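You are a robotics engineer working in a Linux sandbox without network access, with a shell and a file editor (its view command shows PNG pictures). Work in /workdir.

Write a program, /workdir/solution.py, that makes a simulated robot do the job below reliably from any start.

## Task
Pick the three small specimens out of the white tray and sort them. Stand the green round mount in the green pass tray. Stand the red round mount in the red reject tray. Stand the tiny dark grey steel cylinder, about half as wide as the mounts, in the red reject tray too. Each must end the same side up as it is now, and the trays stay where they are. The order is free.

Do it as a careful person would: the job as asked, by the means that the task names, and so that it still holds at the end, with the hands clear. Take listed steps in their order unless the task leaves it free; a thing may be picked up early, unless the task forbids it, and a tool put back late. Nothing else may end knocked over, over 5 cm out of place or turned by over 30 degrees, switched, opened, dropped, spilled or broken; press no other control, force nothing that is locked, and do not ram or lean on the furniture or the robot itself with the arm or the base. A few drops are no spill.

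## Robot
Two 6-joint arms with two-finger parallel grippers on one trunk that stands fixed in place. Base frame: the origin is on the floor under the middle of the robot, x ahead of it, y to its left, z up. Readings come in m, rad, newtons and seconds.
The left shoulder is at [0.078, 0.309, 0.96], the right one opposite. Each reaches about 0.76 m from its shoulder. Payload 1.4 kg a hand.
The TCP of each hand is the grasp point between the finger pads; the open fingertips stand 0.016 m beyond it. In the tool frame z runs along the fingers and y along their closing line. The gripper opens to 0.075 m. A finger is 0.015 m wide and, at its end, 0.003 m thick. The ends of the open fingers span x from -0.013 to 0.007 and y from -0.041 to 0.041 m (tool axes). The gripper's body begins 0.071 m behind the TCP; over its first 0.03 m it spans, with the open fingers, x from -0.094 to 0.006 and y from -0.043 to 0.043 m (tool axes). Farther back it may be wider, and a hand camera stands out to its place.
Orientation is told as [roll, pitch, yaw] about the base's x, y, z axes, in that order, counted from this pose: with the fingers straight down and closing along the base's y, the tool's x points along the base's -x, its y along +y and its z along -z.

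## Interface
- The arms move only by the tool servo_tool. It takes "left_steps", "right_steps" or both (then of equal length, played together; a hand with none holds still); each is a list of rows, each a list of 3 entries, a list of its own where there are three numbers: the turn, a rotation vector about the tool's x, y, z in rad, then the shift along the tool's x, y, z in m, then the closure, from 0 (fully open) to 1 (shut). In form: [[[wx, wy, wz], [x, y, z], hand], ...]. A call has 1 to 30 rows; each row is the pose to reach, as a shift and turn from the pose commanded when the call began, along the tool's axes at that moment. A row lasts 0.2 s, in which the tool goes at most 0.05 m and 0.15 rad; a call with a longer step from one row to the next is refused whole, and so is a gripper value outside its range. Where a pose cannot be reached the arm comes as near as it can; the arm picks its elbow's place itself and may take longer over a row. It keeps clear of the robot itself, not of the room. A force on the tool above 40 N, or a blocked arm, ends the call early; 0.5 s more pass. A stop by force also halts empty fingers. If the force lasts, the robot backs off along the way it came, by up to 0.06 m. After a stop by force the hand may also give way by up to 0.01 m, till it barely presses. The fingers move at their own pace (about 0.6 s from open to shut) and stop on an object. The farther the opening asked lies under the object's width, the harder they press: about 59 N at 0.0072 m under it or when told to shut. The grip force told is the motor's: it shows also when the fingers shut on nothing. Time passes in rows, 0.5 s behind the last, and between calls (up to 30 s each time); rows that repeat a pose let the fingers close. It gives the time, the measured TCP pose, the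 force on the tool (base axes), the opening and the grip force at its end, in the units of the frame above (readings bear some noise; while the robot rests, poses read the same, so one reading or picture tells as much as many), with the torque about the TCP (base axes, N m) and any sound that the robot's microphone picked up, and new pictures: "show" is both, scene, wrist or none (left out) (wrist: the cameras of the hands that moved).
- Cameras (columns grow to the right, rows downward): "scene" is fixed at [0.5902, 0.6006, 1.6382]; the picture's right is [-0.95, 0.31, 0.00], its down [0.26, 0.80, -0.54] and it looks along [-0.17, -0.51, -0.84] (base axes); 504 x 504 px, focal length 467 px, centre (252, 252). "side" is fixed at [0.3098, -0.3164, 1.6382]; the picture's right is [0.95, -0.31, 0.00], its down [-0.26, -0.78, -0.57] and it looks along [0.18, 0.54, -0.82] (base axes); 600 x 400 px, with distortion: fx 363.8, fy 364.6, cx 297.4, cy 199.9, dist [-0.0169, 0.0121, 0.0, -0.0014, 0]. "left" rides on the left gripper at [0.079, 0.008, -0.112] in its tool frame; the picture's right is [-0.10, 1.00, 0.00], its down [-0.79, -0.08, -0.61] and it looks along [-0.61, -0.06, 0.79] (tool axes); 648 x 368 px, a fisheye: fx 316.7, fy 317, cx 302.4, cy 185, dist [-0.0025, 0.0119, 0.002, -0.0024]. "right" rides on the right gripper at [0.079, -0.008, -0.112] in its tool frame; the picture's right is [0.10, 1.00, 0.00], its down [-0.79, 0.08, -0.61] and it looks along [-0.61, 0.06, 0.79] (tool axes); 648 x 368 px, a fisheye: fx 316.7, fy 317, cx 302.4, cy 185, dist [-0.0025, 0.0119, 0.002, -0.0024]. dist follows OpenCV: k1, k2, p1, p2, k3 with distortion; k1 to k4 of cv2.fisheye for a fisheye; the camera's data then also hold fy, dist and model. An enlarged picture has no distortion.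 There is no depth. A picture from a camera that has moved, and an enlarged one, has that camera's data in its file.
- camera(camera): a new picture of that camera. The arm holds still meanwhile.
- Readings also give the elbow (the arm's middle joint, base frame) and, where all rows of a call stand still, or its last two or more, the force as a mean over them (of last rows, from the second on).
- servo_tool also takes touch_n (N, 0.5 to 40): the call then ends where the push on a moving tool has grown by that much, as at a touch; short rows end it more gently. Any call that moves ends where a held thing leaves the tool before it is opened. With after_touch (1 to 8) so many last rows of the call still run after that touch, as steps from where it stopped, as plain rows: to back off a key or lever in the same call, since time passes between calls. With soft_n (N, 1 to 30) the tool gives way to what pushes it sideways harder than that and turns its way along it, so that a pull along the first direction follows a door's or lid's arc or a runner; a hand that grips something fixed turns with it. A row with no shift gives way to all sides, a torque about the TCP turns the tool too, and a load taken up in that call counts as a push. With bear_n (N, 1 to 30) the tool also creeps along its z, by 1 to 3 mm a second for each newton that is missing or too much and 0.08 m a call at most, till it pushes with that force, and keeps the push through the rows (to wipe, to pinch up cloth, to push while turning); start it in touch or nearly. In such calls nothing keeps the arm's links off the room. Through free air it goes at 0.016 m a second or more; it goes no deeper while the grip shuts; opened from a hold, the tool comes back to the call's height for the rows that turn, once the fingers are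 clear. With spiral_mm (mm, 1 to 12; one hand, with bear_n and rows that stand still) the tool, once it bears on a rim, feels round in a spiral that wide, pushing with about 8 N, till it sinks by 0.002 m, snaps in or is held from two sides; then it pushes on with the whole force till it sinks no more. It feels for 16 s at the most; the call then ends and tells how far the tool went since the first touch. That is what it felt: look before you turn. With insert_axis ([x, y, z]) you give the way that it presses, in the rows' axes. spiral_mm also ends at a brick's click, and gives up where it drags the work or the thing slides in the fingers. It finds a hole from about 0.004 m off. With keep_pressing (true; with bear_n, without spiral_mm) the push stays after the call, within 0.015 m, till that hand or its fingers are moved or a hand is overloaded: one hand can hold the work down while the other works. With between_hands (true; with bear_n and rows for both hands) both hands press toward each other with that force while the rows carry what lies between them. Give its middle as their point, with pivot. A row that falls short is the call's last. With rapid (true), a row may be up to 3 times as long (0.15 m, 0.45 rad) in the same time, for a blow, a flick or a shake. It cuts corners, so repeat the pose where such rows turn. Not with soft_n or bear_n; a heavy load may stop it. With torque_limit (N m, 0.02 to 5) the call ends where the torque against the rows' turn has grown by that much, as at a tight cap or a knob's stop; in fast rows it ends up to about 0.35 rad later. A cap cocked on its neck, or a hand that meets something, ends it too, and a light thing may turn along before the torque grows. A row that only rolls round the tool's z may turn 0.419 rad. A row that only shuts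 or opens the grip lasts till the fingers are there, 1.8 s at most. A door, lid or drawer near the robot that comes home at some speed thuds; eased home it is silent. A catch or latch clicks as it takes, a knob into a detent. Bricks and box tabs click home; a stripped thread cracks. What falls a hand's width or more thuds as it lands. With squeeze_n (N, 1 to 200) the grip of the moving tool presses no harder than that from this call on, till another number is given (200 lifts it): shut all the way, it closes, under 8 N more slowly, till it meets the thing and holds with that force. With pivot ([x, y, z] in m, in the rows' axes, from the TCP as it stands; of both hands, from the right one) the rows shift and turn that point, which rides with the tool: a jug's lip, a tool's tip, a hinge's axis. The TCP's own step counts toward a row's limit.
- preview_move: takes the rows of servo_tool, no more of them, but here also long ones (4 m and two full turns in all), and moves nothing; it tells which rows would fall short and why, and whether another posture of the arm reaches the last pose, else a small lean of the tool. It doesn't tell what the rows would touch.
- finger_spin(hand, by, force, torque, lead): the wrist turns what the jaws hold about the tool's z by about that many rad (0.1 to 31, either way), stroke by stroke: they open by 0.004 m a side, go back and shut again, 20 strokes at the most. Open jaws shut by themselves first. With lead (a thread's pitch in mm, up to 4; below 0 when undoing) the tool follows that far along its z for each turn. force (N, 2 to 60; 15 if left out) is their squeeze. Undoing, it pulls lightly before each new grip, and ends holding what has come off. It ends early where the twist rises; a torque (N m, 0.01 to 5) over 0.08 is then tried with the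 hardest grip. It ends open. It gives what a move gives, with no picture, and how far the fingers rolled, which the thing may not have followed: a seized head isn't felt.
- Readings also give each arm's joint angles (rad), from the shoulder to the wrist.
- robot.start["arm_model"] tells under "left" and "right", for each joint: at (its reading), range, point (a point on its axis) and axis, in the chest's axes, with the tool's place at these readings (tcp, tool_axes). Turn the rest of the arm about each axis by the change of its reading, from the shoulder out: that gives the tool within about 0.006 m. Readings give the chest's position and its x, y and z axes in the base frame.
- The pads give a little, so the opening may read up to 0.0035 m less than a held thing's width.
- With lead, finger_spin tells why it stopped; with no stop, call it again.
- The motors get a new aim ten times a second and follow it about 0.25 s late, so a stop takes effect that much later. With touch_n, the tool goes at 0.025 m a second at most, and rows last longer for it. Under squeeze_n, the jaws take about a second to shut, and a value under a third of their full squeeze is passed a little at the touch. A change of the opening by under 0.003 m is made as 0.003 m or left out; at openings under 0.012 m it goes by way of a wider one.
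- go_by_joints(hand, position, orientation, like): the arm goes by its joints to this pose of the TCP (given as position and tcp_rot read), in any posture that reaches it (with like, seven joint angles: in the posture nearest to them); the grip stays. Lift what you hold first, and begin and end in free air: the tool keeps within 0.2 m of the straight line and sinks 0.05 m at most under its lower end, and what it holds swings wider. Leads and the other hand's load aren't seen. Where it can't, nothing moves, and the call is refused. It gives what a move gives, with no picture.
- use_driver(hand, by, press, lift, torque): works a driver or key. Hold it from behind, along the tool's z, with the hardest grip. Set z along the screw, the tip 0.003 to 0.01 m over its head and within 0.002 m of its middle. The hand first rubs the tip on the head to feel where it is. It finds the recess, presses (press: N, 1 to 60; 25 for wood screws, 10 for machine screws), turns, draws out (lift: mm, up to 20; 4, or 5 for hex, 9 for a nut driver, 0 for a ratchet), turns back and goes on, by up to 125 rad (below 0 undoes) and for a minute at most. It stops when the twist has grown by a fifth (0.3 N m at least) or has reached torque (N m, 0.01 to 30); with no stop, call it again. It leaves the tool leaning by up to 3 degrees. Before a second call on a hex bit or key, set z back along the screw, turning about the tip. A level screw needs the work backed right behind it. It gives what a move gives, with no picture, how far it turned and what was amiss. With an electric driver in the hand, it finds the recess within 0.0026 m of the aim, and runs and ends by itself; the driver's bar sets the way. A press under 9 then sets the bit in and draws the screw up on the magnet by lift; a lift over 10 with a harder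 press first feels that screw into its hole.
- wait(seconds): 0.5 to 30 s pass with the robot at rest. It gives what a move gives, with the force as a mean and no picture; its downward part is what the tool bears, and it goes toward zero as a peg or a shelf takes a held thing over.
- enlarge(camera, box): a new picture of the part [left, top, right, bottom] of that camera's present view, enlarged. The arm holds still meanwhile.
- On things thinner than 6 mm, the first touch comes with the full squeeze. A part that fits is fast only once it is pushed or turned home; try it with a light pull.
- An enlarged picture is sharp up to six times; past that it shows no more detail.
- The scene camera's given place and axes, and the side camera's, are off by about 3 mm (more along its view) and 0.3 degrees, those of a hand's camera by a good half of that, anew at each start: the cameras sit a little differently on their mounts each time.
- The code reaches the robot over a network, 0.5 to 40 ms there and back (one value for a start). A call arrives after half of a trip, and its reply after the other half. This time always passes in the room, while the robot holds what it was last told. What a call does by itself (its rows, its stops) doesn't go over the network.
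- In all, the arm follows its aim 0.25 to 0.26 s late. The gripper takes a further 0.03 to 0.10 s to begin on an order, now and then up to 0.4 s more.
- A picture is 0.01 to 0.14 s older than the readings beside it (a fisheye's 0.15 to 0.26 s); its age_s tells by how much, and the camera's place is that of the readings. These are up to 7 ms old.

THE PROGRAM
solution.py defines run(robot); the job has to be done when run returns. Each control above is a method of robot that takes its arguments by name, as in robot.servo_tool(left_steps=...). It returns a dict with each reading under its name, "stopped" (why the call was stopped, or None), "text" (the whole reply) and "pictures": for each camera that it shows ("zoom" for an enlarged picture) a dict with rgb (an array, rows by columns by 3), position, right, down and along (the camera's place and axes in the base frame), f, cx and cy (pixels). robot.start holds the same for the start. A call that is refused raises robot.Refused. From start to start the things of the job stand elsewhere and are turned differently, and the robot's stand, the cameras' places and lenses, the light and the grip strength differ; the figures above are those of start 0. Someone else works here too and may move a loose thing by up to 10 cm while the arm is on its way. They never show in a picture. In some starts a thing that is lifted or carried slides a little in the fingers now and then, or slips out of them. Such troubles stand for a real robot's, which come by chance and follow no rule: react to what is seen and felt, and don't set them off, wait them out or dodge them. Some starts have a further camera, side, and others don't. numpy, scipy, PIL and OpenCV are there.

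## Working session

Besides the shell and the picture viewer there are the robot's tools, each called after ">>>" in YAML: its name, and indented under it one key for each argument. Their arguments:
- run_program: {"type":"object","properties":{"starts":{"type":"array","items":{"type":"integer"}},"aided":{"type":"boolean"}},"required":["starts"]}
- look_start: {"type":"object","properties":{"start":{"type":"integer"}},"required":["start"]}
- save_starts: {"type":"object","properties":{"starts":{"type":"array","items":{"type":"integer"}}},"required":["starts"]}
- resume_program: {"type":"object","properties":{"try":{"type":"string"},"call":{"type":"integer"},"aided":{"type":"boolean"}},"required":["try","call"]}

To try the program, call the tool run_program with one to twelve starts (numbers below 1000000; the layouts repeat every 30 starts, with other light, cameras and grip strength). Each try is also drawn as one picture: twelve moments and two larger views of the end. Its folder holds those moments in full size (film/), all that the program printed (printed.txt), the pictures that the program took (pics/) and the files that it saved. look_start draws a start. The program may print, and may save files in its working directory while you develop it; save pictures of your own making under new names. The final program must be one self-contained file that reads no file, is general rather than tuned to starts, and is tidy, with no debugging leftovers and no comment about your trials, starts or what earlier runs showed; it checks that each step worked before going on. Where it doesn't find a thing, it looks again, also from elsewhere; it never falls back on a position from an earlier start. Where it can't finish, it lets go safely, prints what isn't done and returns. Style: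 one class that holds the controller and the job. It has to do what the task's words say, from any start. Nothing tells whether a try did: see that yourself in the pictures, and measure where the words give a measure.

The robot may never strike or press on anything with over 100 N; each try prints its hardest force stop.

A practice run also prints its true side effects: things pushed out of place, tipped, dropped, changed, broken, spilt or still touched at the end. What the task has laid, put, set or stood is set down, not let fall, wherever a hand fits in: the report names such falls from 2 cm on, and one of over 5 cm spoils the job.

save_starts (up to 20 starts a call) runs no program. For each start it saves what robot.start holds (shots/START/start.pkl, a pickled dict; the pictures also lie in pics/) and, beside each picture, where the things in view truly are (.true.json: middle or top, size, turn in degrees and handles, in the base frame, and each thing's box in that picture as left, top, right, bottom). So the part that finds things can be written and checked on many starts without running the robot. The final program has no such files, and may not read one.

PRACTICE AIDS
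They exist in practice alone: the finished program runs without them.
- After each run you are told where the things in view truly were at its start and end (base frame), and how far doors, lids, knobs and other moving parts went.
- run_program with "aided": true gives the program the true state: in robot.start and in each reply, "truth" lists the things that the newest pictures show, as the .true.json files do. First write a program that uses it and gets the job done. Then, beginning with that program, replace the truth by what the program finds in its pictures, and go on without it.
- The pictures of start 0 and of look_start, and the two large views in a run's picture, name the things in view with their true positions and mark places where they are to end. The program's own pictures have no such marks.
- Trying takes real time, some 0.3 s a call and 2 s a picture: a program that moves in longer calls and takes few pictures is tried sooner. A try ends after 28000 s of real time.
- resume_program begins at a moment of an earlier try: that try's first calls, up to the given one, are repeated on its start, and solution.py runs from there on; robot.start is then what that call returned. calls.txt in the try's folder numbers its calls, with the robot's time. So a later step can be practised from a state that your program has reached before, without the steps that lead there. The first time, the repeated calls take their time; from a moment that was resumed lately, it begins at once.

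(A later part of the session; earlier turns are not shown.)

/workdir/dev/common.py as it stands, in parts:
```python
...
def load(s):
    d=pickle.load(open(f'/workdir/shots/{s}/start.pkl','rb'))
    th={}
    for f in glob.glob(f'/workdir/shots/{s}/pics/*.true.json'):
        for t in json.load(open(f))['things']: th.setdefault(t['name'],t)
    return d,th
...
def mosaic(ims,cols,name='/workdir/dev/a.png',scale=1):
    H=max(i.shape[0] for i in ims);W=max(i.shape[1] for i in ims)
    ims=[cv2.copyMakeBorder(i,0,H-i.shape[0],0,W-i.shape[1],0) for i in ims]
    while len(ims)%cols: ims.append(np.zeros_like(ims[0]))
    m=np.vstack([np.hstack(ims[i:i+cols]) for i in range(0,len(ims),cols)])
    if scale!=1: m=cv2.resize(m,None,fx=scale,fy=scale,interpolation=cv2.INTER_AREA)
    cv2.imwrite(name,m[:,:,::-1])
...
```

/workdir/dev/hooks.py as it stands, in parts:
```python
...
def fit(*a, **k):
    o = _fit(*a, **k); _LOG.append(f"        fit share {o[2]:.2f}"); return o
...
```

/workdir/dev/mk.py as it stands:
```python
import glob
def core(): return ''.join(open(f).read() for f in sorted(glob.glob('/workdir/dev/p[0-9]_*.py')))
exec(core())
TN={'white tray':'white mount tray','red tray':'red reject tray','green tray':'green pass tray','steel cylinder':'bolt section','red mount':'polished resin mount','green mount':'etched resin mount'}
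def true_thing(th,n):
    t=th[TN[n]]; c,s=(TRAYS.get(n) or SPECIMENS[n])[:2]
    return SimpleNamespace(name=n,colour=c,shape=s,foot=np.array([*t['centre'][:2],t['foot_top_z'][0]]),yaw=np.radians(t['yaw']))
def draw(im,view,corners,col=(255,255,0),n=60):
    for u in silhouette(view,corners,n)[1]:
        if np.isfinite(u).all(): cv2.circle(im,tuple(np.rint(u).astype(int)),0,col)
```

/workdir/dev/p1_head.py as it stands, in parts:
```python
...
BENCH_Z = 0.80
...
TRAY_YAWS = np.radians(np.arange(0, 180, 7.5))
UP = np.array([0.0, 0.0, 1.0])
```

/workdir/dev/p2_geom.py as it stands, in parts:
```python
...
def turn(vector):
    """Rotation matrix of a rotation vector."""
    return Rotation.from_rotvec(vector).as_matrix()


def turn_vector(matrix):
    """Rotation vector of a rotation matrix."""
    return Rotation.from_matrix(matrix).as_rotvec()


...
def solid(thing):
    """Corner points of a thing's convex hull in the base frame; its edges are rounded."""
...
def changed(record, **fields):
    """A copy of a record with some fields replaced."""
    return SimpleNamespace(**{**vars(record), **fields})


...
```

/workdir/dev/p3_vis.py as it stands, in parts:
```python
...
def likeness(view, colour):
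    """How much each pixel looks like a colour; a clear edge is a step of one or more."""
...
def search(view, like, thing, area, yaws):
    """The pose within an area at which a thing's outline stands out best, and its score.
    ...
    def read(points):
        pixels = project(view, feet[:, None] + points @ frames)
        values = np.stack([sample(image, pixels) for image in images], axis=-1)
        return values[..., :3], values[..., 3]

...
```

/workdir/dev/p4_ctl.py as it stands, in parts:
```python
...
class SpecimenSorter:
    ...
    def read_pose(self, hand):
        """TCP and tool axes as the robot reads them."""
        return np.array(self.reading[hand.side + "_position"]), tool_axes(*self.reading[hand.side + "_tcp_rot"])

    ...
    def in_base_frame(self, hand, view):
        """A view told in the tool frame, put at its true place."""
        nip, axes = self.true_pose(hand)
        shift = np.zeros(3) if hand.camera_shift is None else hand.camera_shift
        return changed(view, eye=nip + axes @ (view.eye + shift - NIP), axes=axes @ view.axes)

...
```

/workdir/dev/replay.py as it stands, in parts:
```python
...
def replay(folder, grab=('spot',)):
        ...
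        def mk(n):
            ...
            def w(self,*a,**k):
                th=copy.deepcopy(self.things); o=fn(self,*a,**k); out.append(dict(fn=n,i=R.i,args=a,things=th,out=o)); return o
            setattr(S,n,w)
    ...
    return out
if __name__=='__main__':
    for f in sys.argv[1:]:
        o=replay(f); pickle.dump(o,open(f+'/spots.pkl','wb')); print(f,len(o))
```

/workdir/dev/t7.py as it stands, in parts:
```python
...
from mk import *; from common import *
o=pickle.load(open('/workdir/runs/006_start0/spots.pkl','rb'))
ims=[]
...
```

```bash
cd /workdir/runs; echo == 4; grep -v "fit share" 007_start4/log.txt | grep -v "^      \[" | cut -c1-190| tail -22; echo == 5; grep -v "fit share" 007_start5/log.txt | tail -12 | cut -c1-190; ls 007_start{1,2,5}/pics | grep png | tr '\n' ' '
```

```text
== 4
  register (R,<view>,white tray) -> True E [6.3, -3.9, 0.2] d [1.2, 1.3, 4.9] nip [374.4, 51.5, 886.8] <white tray [467.9, 50.2, 800.0] 91>
  look_at (R,white tray) -> <view> 
  spot (<view>,green mount,([397.9, -129.8],[537.9, 230.2])) -> <green mount [441.1, 101.8, 802.2] 0> 
  spot (<view>,red mount,([397.9, -129.8],[537.9, 230.2])) -> <red mount [494.1, 50.7, 804.0] -0> 
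  spot (<view>,steel cylinder,([397.9, -129.8],[537.9, 230.2])) -> <steel cylinder [449.1, -0.3, 803.1] 0> 
    [14] pic 6 {'camera': 'right', 'box': [217, 0, 391, 174]}
  spot (<view>,steel cylinder,([429.1, -20.3],[469.1, 19.7])) -> <steel cylinder [442.7, 2.8, 799.8] 0> 
  close_look (R,steel cylinder) -> <steel cylinder [442.7, 2.8, 804.0] 0> E [6.3, -3.9, 0.2] d [1.2, 1.3, 9.1] nip [449.2, 1.7, 847.9]
    [20] pic 7 {'camera': 'right', 'box': [205, 50, 398, 243]}
  spot (<view>,steel cylinder,([422.7, -17.2],[462.7, 22.8])) -> <steel cylinder [443.8, 4.8, 803.2] 0> 
  close_look (R,steel cylinder) -> <steel cylinder [443.8, 4.8, 804.0] 0> E [6.3, -3.9, 0.2] d [1.2, 1.3, 10.0] nip [443.1, 3.4, 806.5]
[23] t33.2 place (R,red tray,None)
    [25] pic 8 {'camera': 'right'}
  register (R,<view>,red tray) -> True E [5.0, -6.0, -1.4] d [-3.0, 7.3, 12.3] nip [407.5, -104.6, 841.6] <red tray [452.4, -120.2, 800.0] 166>
[26] t37.4 set_down (R,[422.4, -110.2, 804.0])
    [38] pic 9 {'camera': 'right', 'box': [237, 5, 401, 169]}
  spot (<view>,steel cylinder,([408.1, -127.3],[448.1, -87.3])) -> <steel cylinder [424.8, -107.9, 804.5] 0> 
  close_look (R,steel cylinder) -> <steel cylinder [424.8, -107.9, 804.0] 0> E [5.0, -6.0, -1.4] d [-3.0, 7.3, 11.7] nip [420.3, -112.5, 842.1]
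[38] t49.5 look_at (R,red tray)
    [41] pic 10 {'camera': 'right'}
  register (R,<view>,red tray) -> True E [5.1, -5.7, -1.7] d [-3.1, 7.9, 11.2] nip [361.2, -117.1, 885.4] <red tray [452.4, -120.2, 800.0] 166>
  look_at (R,red tray) -> <view> 
== 5
[40] t49.2 look_at (L,white tray)
      [41] l nip [407.4, 231.6, 884.6] lag [-0.3, -1.9, -0.3] F [3.0, -2.2, -2.1] gap 0.0295 0.0
    [42] pic 11 {'camera': 'left'}
  register (L,<view>,white tray) -> True E [-4.3, 0.6, 7.2] d [0.6, -0.1, -3.7] nip [402.7, 229.4, 883.3] <white tray [502.9, 233.4, 800.0] 90>
  look_at (L,white tray) -> <view> 
  spot (<view>,green mount,([432.9, 53.4],[572.9, 413.4])) -> <green mount [478.8, 286.1, 801.1] -0> 
  spot (<view>,red mount,([432.9, 53.4],[572.9, 413.4])) -> <red mount [529.0, 233.7, 803.9] 0> 
      [43] l nip [402.7, 230.2, 883.2] lag [-0.3, -1.0, -0.4] F [2.3, -2.4, -0.1] gap 0.0436 0.1
      [44] l nip [527.0, 232.2, 844.0] lag [-2.0, -1.5, 2.0] F [-4.8, 0.3, 0.2] gap 0.0436 0.0
    [45] pic 12 {'camera': 'left', 'box': [211, 0, 381, 170]}
  spot (<view>,red mount,([509.0, 213.7],[549.0, 253.7])) -> None 
  close_look (L,red mount) -> None E [-4.3, 0.6, 7.2] d [0.6, -0.1, -3.7] nip [527.0, 232.2, 844.0]
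000_left.png 000_right.png 000_scene.png 000_side.png 001_scene.png 002_side.png 009_zoom.png 010_right.png 012_right.png 016_zoom.png 020_zoom.png 029_zoom.png 000_left.png 000_right.png 000_scene.png 000_side.png 001_scene.png 002_side.png 009_zoom.png 010_right.png 012_right.png 017_zoom.png 025_zoom.png 033_right.png 048_zoom.png 052_right.png 054_right.png 059_zoom.png 067_zoom.png 075_right.png 091_zoom.png 095_right.png 097_right.png 102_zoom.png 000_left.png 000_right.png 000_scene.png 000_side.png 001_scene.png 002_side.png 008_zoom.png 009_left.png 013_left.png 018_zoom.png 022_zoom.png 029_left.png 044_zoom.png 048_left.png 050_left.png 054_zoom.png 
```

```bash
cd /workdir/dev; cat > show.py <<'EOF'
import sys,cv2,numpy as np
from common import mosaic
w=int(sys.argv[1]); cols=int(sys.argv[2]); ims=[]
for f in sys.argv[3:]:
    im=cv2.imread('/workdir/runs/'+f)[:,:,::-1]
    if any(k in f for k in('zoom','left','right')): im=im[::-1,::-1]
    im=cv2.resize(im,None,fx=w/im.shape[1],fy=w/im.shape[1],interpolation=cv2.INTER_AREA).copy()
    cv2.putText(im,f[-26:],(3,12),0,0.4,(255,255,0),1); ims.append(im)
mosaic(ims,cols)
EOF
python3 show.py 420 3 007_start1/pics/{012_right,016_zoom,020_zoom,029_zoom}.png 007_start2/pics/102_zoom.png 007_start5/pics/054_zoom.png; grep -v "^      \[" ../runs/007_start1/log.txt | head -32 | cut -c1-180;  grep -v "^      \[" ../runs/007_start4/log.txt | grep -E "survey|register"| cut -c1-180
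```

```text
    [1] pic 1 {'camera': 'scene'}
    [2] pic 2 {'camera': 'side'}
        fit share 0.93
        fit share 0.94
        fit share 0.74
        fit share 0.68
        fit share 0.75
        fit share 0.69
  survey () -> None <white tray [554.0, 57.6, 800.0] 90> <red tray [523.4, -170.9, 800.0] 4> <green tray [533.1, -359.5, 800.0] 1>
[4] t6.2 look_at (R,white tray)
    [7] pic 3 {'camera': 'right', 'box': [197, 66, 411, 280]}
        fit share 0.88
  check_camera (R) -> None [-0.0, 0.9, 1.7]
    [8] pic 4 {'camera': 'right'}
        fit share 0.73
        fit share 0.71
        fit share 0.69
  register (R,<view>,white tray) -> True E [-2.1, 7.3, -3.0] d [2.3, -15.3, -1.4] nip [457.8, 43.1, 885.0] <white tray [554.0, 57.6, 800.0] 90>
  look_at (R,white tray) -> <view> 
        fit share 1.00
  spot (<view>,green mount,([484.0, -122.4],[624.0, 237.6])) -> <green mount [525.5, 118.5, 807.2] 0> 
        fit share 0.80
  spot (<view>,red mount,([484.0, -122.4],[624.0, 237.6])) -> <red mount [578.6, 62.4, 805.4] 0> 
        fit share 1.00
  spot (<view>,steel cylinder,([484.0, -122.4],[624.0, 237.6])) -> <steel cylinder [532.3, 11.4, 805.9] 0> 
  plan (<steel cylinder [532.3, 11.4, 804.0] 0>) -> (R,red tray,None) 
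[8] t12.2 pick (R,steel cylinder)
[8] t12.2 look_at (R,white tray)
    [10] pic 5 {'camera': 'right'}
        fit share 0.64
        fit share 0.64
        fit share 0.63
  survey () -> None <white tray [450.0, 70.8, 800.0] 90> <red tray [452.4, -120.2, 800.0] 166> <green tray [506.5, -389.5, 800.0] 129>
  register (R,<view>,white tray) -> True E [6.4, -3.7, 0.0] d [0.0, 0.0, 6.7] nip [356.1, 71.6, 894.1] <white tray [467.9, 50.2, 800.0] 91>
  register (R,<view>,white tray) -> True E [6.3, -3.9, 0.2] d [1.2, 1.3, 4.9] nip [374.4, 51.5, 886.8] <white tray [467.9, 50.2, 800.0] 91>
  register (R,<view>,red tray) -> True E [5.0, -6.0, -1.4] d [-3.0, 7.3, 12.3] nip [407.5, -104.6, 841.6] <red tray [452.4, -120.2, 800.0] 166>
  register (R,<view>,red tray) -> True E [5.1, -5.7, -1.7] d [-3.1, 7.9, 11.2] nip [361.2, -117.1, 885.4] <red tray [452.4, -120.2, 800.0] 166>
```

View /workdir/dev/a.png

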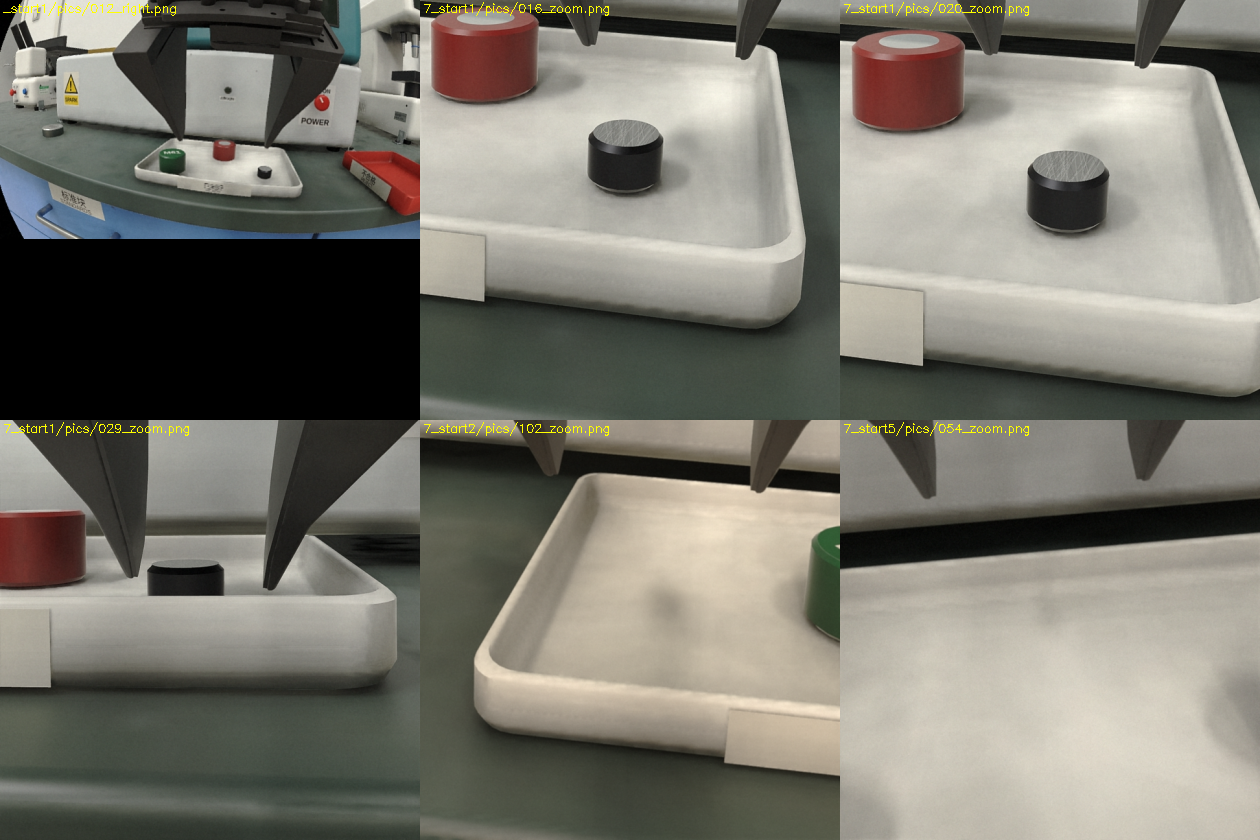

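```bash
cd /workdir/dev; cat > t8.py <<'EOF'
import sys
from mk import *; from common import *; from replay import replay
o=replay('/workdir/runs/007_start1')
ims=[]
for e in o:
    v,n,area=e['args']; s2=e['out']
    if s2 is None: continue
    if v.model!='fisheye':
        im=v.rgb.astype(np.uint8).copy(); draw(im,v,solid(s2),(0,255,255),200); draw(im,v,solid(e['things']['white tray']),(255,0,255),900); ims.append(im[::-1,::-1])
    elif n=='steel cylinder':
        v2=changed(v,focal=v.focal*3,centre=(v.centre+0.5)*3-0.5); im=cv2.resize(v.rgb.astype(np.uint8),None,fx=3,fy=3,interpolation=cv2.INTER_CUBIC)
        draw(im,v2,solid(e['things']['white tray']),(255,0,255),900); ims.append(im[:450,550:1450][::-1,::-1])
mosaic(ims,2)
EOF
python3 t8.py
```

```text
(no output)
```

View /workdir/dev/a.png

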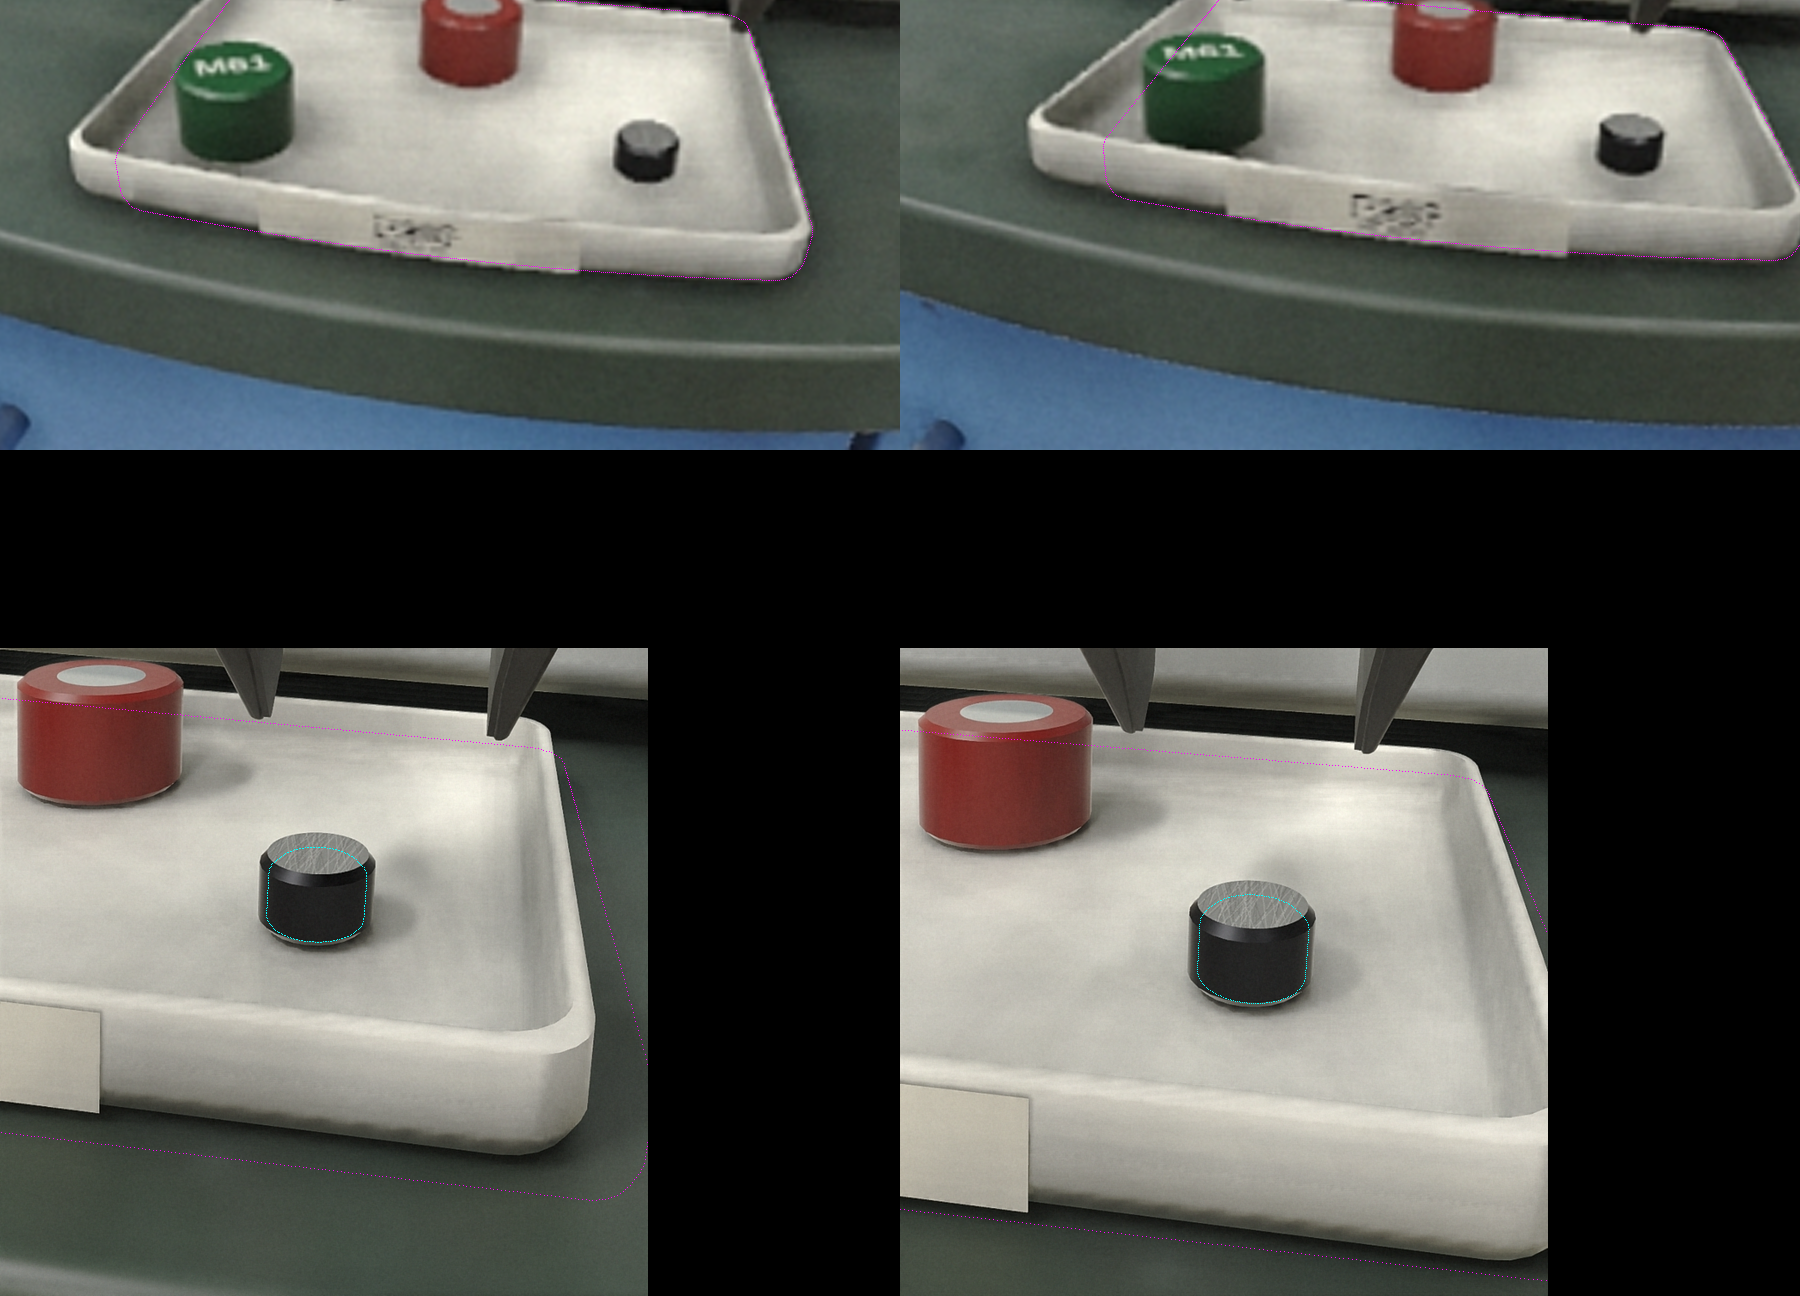

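```bash
cd /workdir/dev; python3 - <<'EOF'
s=open('replay.py').read()
s=s.replace("th=copy.deepcopy(self.things); o=fn(self,*a,**k); out.append(dict(fn=n,i=R.i,args=a,things=th,out=o)); return o",
"""th=copy.deepcopy(self.things); e=dict(fn=n,i=R.i,args=copy.deepcopy(a),things=th,reading={k:v for k,v in self.reading.items() if k not in('pictures','arm_model')},run=os.path.basename(folder))
                if n=='register': e['view']=self.in_base_frame(a[0],a[1]); e['pivot']=self.read_pose(a[0])[0]+a[0].offset
                e['out']=o=fn(self,*a,**k); out.append(e); return o""")
s=s.replace("o=replay(f); pickle.dump(o,open(f+'/spots.pkl','wb')); print(f,len(o))","o=replay(f,('spot','register')); pickle.dump(o,open(f+'/spots.pkl','wb')); print(f,len(o))")
open('replay.py','w').write(s)
EOF
time (ls -d /workdir/runs/007_start* | xargs -P2 -n1 python3 replay.py)
cat > t9.py <<'EOF'
import sys,time
from mk import *; from common import *
def locate(view,tray,pivot,doubt,ntilt,heights,reaches,top):
    like=likeness(view,tray.colour); area=(pivot[:2]-[0.06,0.2],pivot[:2]+[0.22,0.2]); guesses=[]
    for tilt in itertools.product(np.linspace(-doubt,doubt,ntilt),repeat=2):
        tilt=turn([*tilt,0]); tilted=changed(view,eye=pivot+tilt@(view.eye-pivot),axes=tilt@view.axes)
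        for h in heights: guesses.append((*search(tilted,like,changed(tray,foot=(BENCH_Z+h)*UP),area,TRAY_YAWS),tilt))
    fits=[]
    for sc,guess,tilt in sorted(guesses,key=lambda e:-e[0])[:top]:
        corners=(solid(guess)-pivot)@tilt+pivot
        for reach in reaches:
            rotation,shift,share=fit(view,like,[corners],pivot,[0.1,0.1,0.2,0.03,0.03,0.015],reach)
            R=rotation@tilt.T; level=Rotation.align_vectors([UP],[R@UP])[0].as_matrix()
            foot=pivot+level@(R@(guess.foot-pivot)+shift)
            fits.append((share,np.degrees(turn_vector(level))[:2],foot*1000,(corners-pivot)@rotation.T+pivot+shift,sc,reach))
    return fits
if __name__=='__main__':
  for f in sorted(glob.glob('/workdir/runs/007_start*/spots.pkl')):
    for e in pickle.load(open(f,'rb')):
        if e['fn']!='register': continue
        hand,pic,name=e['args']; t=time.time()
        fits=locate(e['view'],e['things'][name],e['pivot'],np.radians(3 if hand.measured else 6),3 if hand.measured else 5,[-0.01,0,0.01],[10,25],4)
        b=max(fits,key=lambda x:x[0])
        print(e['run'][4:],e['i'],name[:5],f"{b[0]:.2f}",b[1].round(1),(b[2]-e['things'][name].foot*1000).round(1),' '.join(f"{x[0]:.2f}" for x in fits),f"{time.time()-t:.1f}s")
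EOF
python3 t9.py
```

```text
/workdir/runs/007_start1 11
/workdir/runs/007_start0 28
/workdir/runs/007_start2 24
/workdir/runs/007_start3 27
/workdir/runs/007_start4 13
/workdir/runs/007_start5 17
start0 8 white 0.81 [1.1 0.4] [ 6.  -7.2  3.3] 0.81 0.81 0.81 0.81 0.65 0.66 0.66 0.66 2.6s
start0 12 white 0.82 [0.1 0. ] [ 0.  -0.3  0.1] 0.82 0.82 0.68 0.67 0.82 0.82 0.82 0.82 1.1s
start0 25 red t 0.87 [0.9 0.1] [-5.   5.4  0.1] 0.86 0.86 0.86 0.86 0.87 0.87 0.87 0.87 1.1s
start0 41 red t 0.89 [-0.   0.2] [-0.4  1.4  0.5] 0.87 0.88 0.88 0.88 0.88 0.88 0.89 0.89 1.2s
start0 43 white 0.82 [-0.9 -0.3] [ 5.2 -4.4 -0.5] 0.81 0.81 0.55 0.63 0.81 0.81 0.82 0.82 1.1s
start0 59 red t 0.41 [0.8 0.3] [-3.9  4.3  0.9] 0.39 0.41 0.38 0.38 0.41 0.41 0.40 0.40 1.1s
start0 74 red t 0.88 [-0.4 -0.1] [-0.9 -0.   0.6] 0.87 0.88 0.86 0.86 0.83 0.83 0.88 0.88 1.2s
start0 77 white 0.82 [-1.1 -0.3] [ 4.7 -4.8 -0.1] 0.82 0.82 0.82 0.82 0.55 0.70 0.82 0.82 1.1s
start0 93 green 0.62 [ 1.5 -1.2] [-3.5 -0.1  3.9] 0.61 0.62 0.61 0.61 0.62 0.61 0.62 0.62 1.2s
start0 109 green 0.62 [-3.9 -0.8] [ 1.2 -2.8 -4.4] 0.51 0.50 0.52 0.55 0.61 0.60 0.62 0.62 1.2s
start1 8 white 0.78 [-1.5  4.1] [-10.9  25.8  15.7] 0.78 0.78 0.61 0.77 0.70 0.78 0.65 0.62 2.7s
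start1 10 white 0.74 [ 0.4 -3.2] [-8.1  4.7 17.2] 0.68 0.71 0.68 0.68 0.68 0.74 0.68 0.74 1.1s
start2 8 white 0.81 [-0.2 -1.5] [10.4 -7.2  0.2] 0.81 0.81 0.81 0.81 0.81 0.81 0.73 0.81 2.7s
start2 10 white 0.82 [ 0.1 -0.1] [ 1.5 -1.6  0.3] 0.82 0.82 0.82 0.82 0.82 0.82 0.82 0.82 1.1s
start2 27 red t 0.77 [-0.7 -0.1] [-3.2  2.  -2.2] 0.77 0.77 0.77 0.77 0.77 0.77 0.77 0.77 1.2s
start2 43 red t 0.90 [0.3 0.3] [-0.9  0.2 -0.4] 0.88 0.88 0.88 0.88 0.89 0.89 0.90 0.90 1.2s
start2 45 white 0.82 [0.5 0.2] [ 2.2 -0.   4.3] 0.78 0.82 0.82 0.82 0.82 0.82 0.82 0.82 1.1s
start2 62 red t 0.58 [-0.7 -0.5] [-1.5 -0.9 -2.3] 0.57 0.57 0.57 0.57 0.58 0.58 0.57 0.58 1.2s
start2 79 red t 0.91 [0.1 0. ] [-0.5  1.  -0.2] 0.86 0.86 0.87 0.87 0.90 0.91 0.86 0.86 1.2s
start2 81 white 0.83 [0.5 0.1] [ 1.8 -0.5  4.6] 0.83 0.83 0.83 0.83 0.83 0.83 0.77 0.83 1.1s
start3 8 white 0.78 [0.9 2. ] [ 3.6 -3.4  5.6] 0.78 0.78 0.78 0.78 0.78 0.78 0.78 0.78 2.7s
start3 12 white 0.83 [ 0.1 -0.3] [-1.8  0.  -1.3] 0.83 0.83 0.83 0.83 0.83 0.83 0.82 0.82 1.1s
start3 24 red t 0.76 [-0.2  0.8] [ 1.8 -7.3 -2.2] 0.72 0.72 0.75 0.76 0.70 0.70 0.68 0.68 1.1s
start3 39 red t 0.74 [-0.2  1.2] [ 4.2 -4.3 -9.4] 0.72 0.72 0.74 0.74 0.74 0.74 0.72 0.67 1.1s
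start3 42 white 0.82 [-1.5 -0.2] [ 6.   2.7 -0.2] 0.82 0.82 0.82 0.82 0.82 0.82 0.82 0.82 1.0s
start3 55 red t 0.56 [-1.1 -0.8] [-0.4 -8.4  0.9] 0.55 0.55 0.55 0.55 0.56 0.56 0.56 0.56 1.1s
start3 69 red t 0.73 [0.6 2.4] [ 4.6 -2.5 -9.1] 0.73 0.73 0.72 0.72 0.73 0.73 0.70 0.72 1.1s
start3 72 white 0.83 [-1.4 -0.2] [5.1 2.6 0. ] 0.83 0.83 0.83 0.83 0.83 0.83 0.83 0.83 1.0s
start3 85 white 0.75 [-0.1  0.1] [-0.6 -2.4  0.8] 0.74 0.74 0.62 0.74 0.75 0.75 0.74 0.74 1.1s
start4 8 white 0.81 [ 6.4 -3.6] [ 17.9 -20.5  -6.9] 0.81 0.81 0.81 0.81 0.81 0.81 0.81 0.81 2.7s
start4 10 white 0.82 [-0.1 -0.3] [-1.2 -1.6  1.9] 0.82 0.82 0.82 0.82 0.82 0.82 0.82 0.82 1.1s
start4 25 red t 0.80 [-1.4 -1.9] [ 4.7 -4.6 -2.3] 0.78 0.78 0.79 0.80 0.78 0.78 0.80 0.80 1.2s
start4 41 red t 0.89 [0.  0.3] [ 0.1 -0.4  0.6] 0.88 0.88 0.88 0.88 0.89 0.89 0.88 0.88 1.2s
start5 8 white 0.80 [-4.4  0.6] [ -3.1 -14.4   2.8] 0.80 0.80 0.77 0.80 0.76 0.80 0.74 0.80 2.8s
start5 11 white 0.83 [-0.1  0.1] [ 0.6 -0.2  0.6] 0.83 0.83 0.83 0.83 0.83 0.83 0.83 0.83 1.1s
start5 24 red t 0.82 [ 0.4 -0.4] [-3.  -1.7  1.1] 0.80 0.80 0.81 0.81 0.80 0.80 0.82 0.82 1.2s
start5 40 red t 0.71 [1.6 1.3] [ 5.2  5.6 -7.5] 0.70 0.58 0.71 0.71 0.70 0.69 0.68 0.68 1.2s
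start5 42 white 0.83 [-0.8  0.5] [4.5 3.  1.4] 0.83 0.83 0.83 0.83 0.83 0.83 0.83 0.83 1.1s
real	0m29.025s
user	0m47.978s
sys	0m2.540s
```

```bash
cd /workdir/dev; cat > t10.py <<'EOF'
from t9 import *
ims=[]
for s,i in [(0,93),(0,109),(3,24),(3,39),(5,40),(1,10)]:
    e,=[e for e in pickle.load(open(f'/workdir/runs/007_start{s}/spots.pkl','rb')) if e['fn']=='register' and e['i']==i]
    hand,pic,name=e['args']; v=e['view']
    b=max(locate(v,e['things'][name],e['pivot'],np.radians(3),3,[-0.01,0,0.01],[10,25],4),key=lambda x:x[0])
    v2=changed(v,focal=v.focal*2,centre=(v.centre+0.5)*2-0.5); im=cv2.resize(v.rgb.astype(np.uint8),None,fx=2,fy=2,interpolation=cv2.INTER_CUBIC)
    draw(im,v2,b[3],(0,255,255),300); ims.append(im[:400,150:1050][::-1,::-1])
mosaic(ims,2)
EOF
python3 t10.py
```

```text
(no output)
```

View /workdir/dev/a.png

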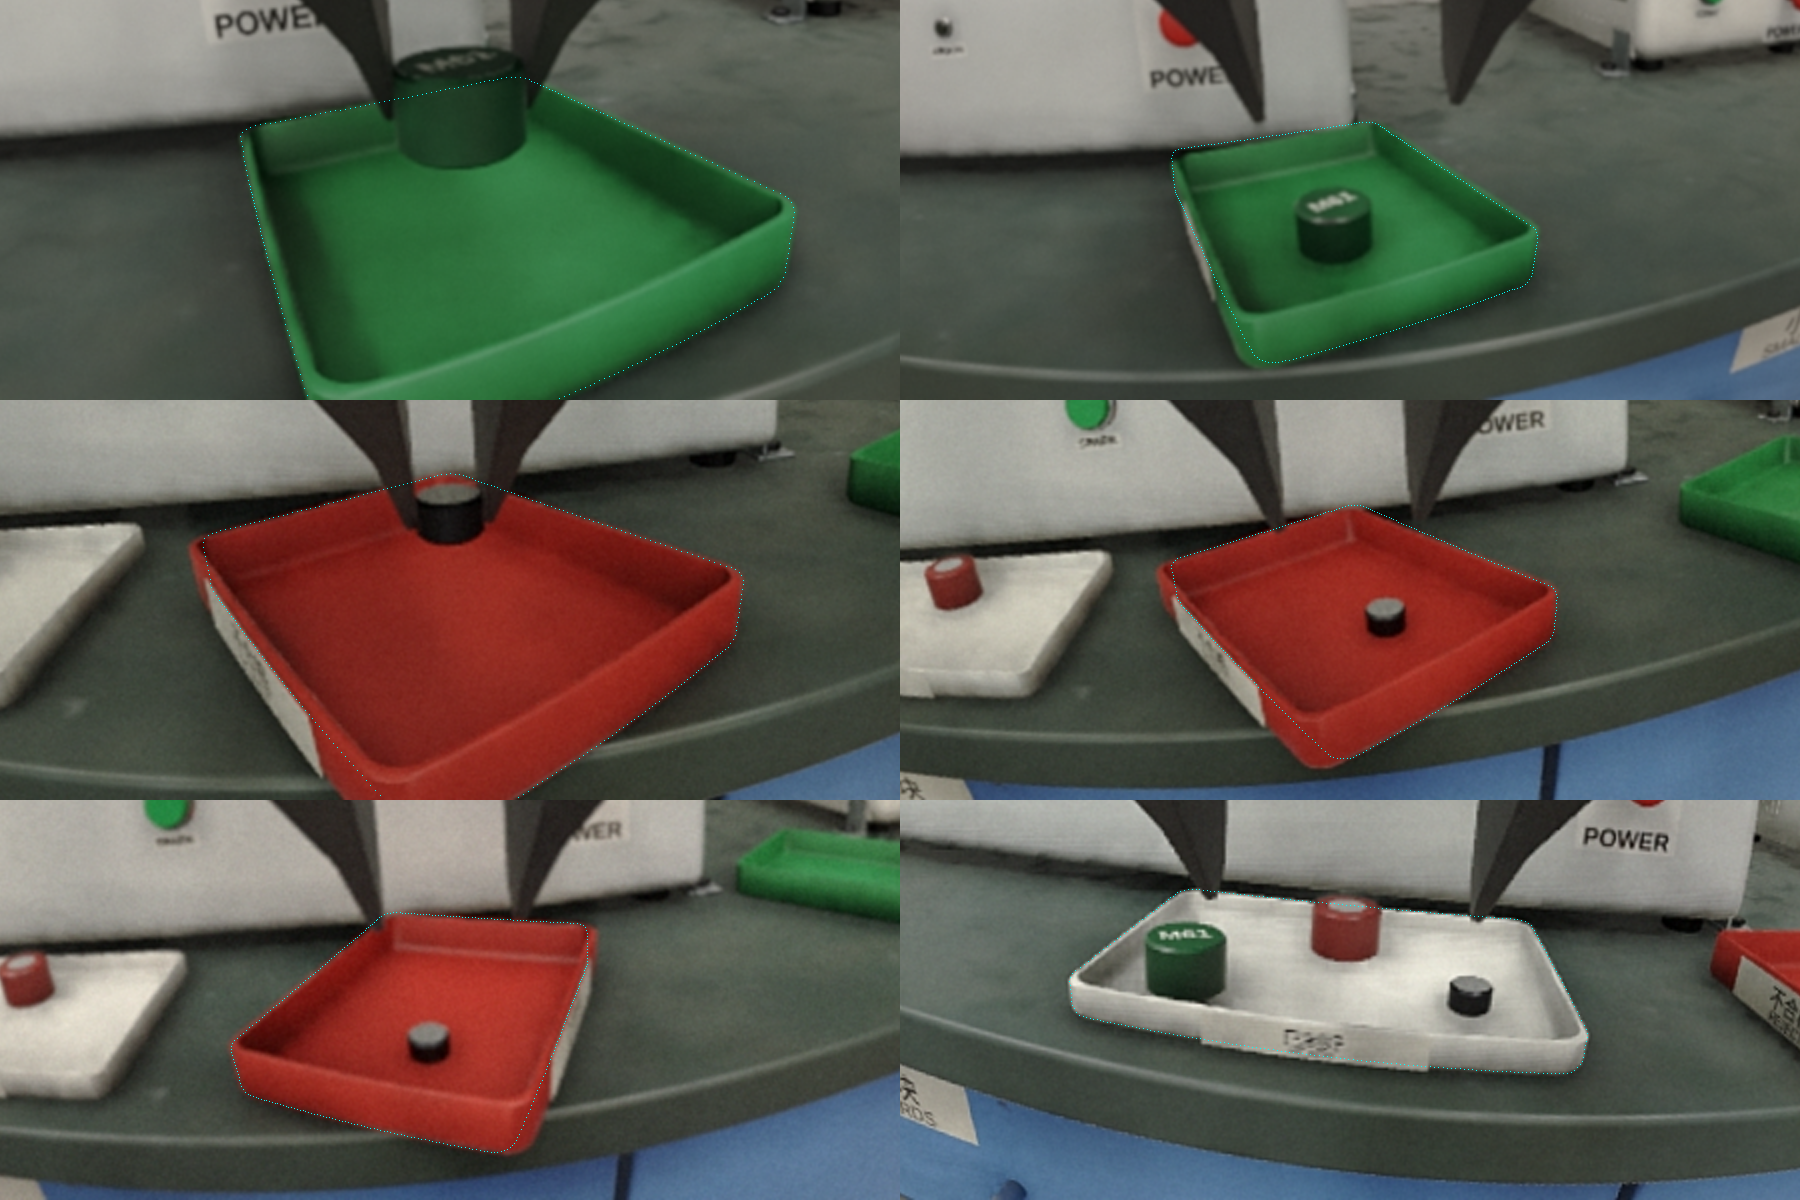

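```bash
cd /workdir/runs; python3 - <<'EOF'
import re,glob
for f in sorted(glob.glob('007_start*/log.txt')):
    out=[];cur=[]
    for l in open(f):
        m=re.match(r'\s+\[\d+\] . nip \[(.*?)\] lag \[(.*?)\].*gap (\S+)',l)
        if 'set_down' in l: cur.append('SD')
        if m:
            n=eval(m[1]);g=eval(m[2])
            if n[2]<851: cur.append(f"{n[2]-800:.0f}/{g[2]:.0f}")
            elif cur: out.append(cur);cur=[]
    out.append(cur)
    for c in out[:2]: print(f[4:10],' '.join(c))
EOF
cd /workdir/dev; python3 - <<'EOF'
from mk import *; from common import *
d,th=load(0)
m=d['arm_model']['right']
for k in m: print(k,np.round(m[k],3).tolist())
EOF
```

```text
start0 42/-0 43/0 25/5 12/5 6/5 7/5 29/-8 40/-10 38/-4 38/-4 43/-2 SD 30/4 14/4 9/3 6/4 6/7 6/10 7/3 6/2 33/-6 42/-6
start0 46/4 42/3 28/8 14/7 9/7 8/6 24/-12 42/-11 34/-8 35/-7 36/-12 43/-10 41/-1 SD 31/4 18/4 12/4 9/4 8/6 9/10 9/4 8/3 30/-8 40/-10
start1 44/2 48/6 48/10 42/9 20/8 15/12 14/19 15/26 16/34 16/40 16/47 15/54 15/61 13/59
start2 48/6 43/6 22/7 10/6 5/4 4/2 7/3 7/3 7/4 4/1 31/-10 42/-11 40/-2 41/-1 SD 29/5 14/4 10/4 6/4 3/4 3/6 3/9 3/4 3/4 33/-5 42/-6
start2 47/4 44/5 28/10 12/7 10/8 9/7 8/5 10/6 9/6 22/-14 42/-14 34/-9 37/-5 42/-0 42/-0 SD 33/6 16/4 12/4 10/4 8/6 8/8 7/11 8/4 5/2 31/-9 43/-7
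start3 43/1 22/3 14/5 6/5 5/5 29/-8 43/-7 43/1 44/2 SD 29/7 14/7 10/7 8/9 8/11 8/14 9/7 8/7 25/-10 42/-10
start3 44/2 29/7 14/6 9/6 9/6 26/-10 43/-9 37/-6 43/1 44/2 SD 31/7 17/6 10/4 10/6 10/10 10/5 10/5 26/-12 42/-11
start4 49/7 44/7 21/7 11/6 5/5 5/3 6/3 7/3 30/-8 42/-9 39/-3 43/1 SD 26/4 15/4 10/4 6/4 6/6 5/9 5/11 5/4 4/3 33/-5 43/-5
start4 
start5 43/1 42/1 26/6 11/6 6/5 5/4 30/-7 42/-7 44/2 45/3 SD 28/7 14/7 9/6 7/7 4/8 4/10 4/13 5/7 5/6 27/-8 42/-8
start5 44/2
at [0.898, 0.562, 0.0, 1.1, 1.48, 1.565, 0.895]
range [[-2.583, 3.019], [-1.536, 2.059], [0.0, 0.0], [0.035, 3.054], [-1.536, 1.536], [0.035, 3.107], [-2.059, 2.059]]
point [[0.06, -0.3, -0.041], [0.072, -0.284, 0.0], [0.072, -0.284, 0.0], [0.16, -0.174, 0.223], [0.316, 0.021, 0.261], [0.34, 0.052, 0.187], [0.315, 0.021, 0.152]]
axis [[0.0, 0.0, 1.0], [-0.782, 0.623, 0.0], [0.0, 0.0, 0.0], [-0.782, 0.623, 0.0], [-0.782, 0.623, 0.0], [-0.623, -0.782, 0.0], [-0.005, 0.004, -1.0]]Traceback (most recent call last):
  File "<stdin>", line 4, in <module>
    return _wrapfunc(a, 'round', decimals=decimals, out=out)
    return _wrapit(obj, method, *args, **kwds)
    result = getattr(arr, method)(*args, **kwds)
numpy._core._exceptions._UFuncOutputCastingError: Cannot cast ufunc 'multiply' output from dtype('float64') to dtype('bool') with casting rule 'same_kind'
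```

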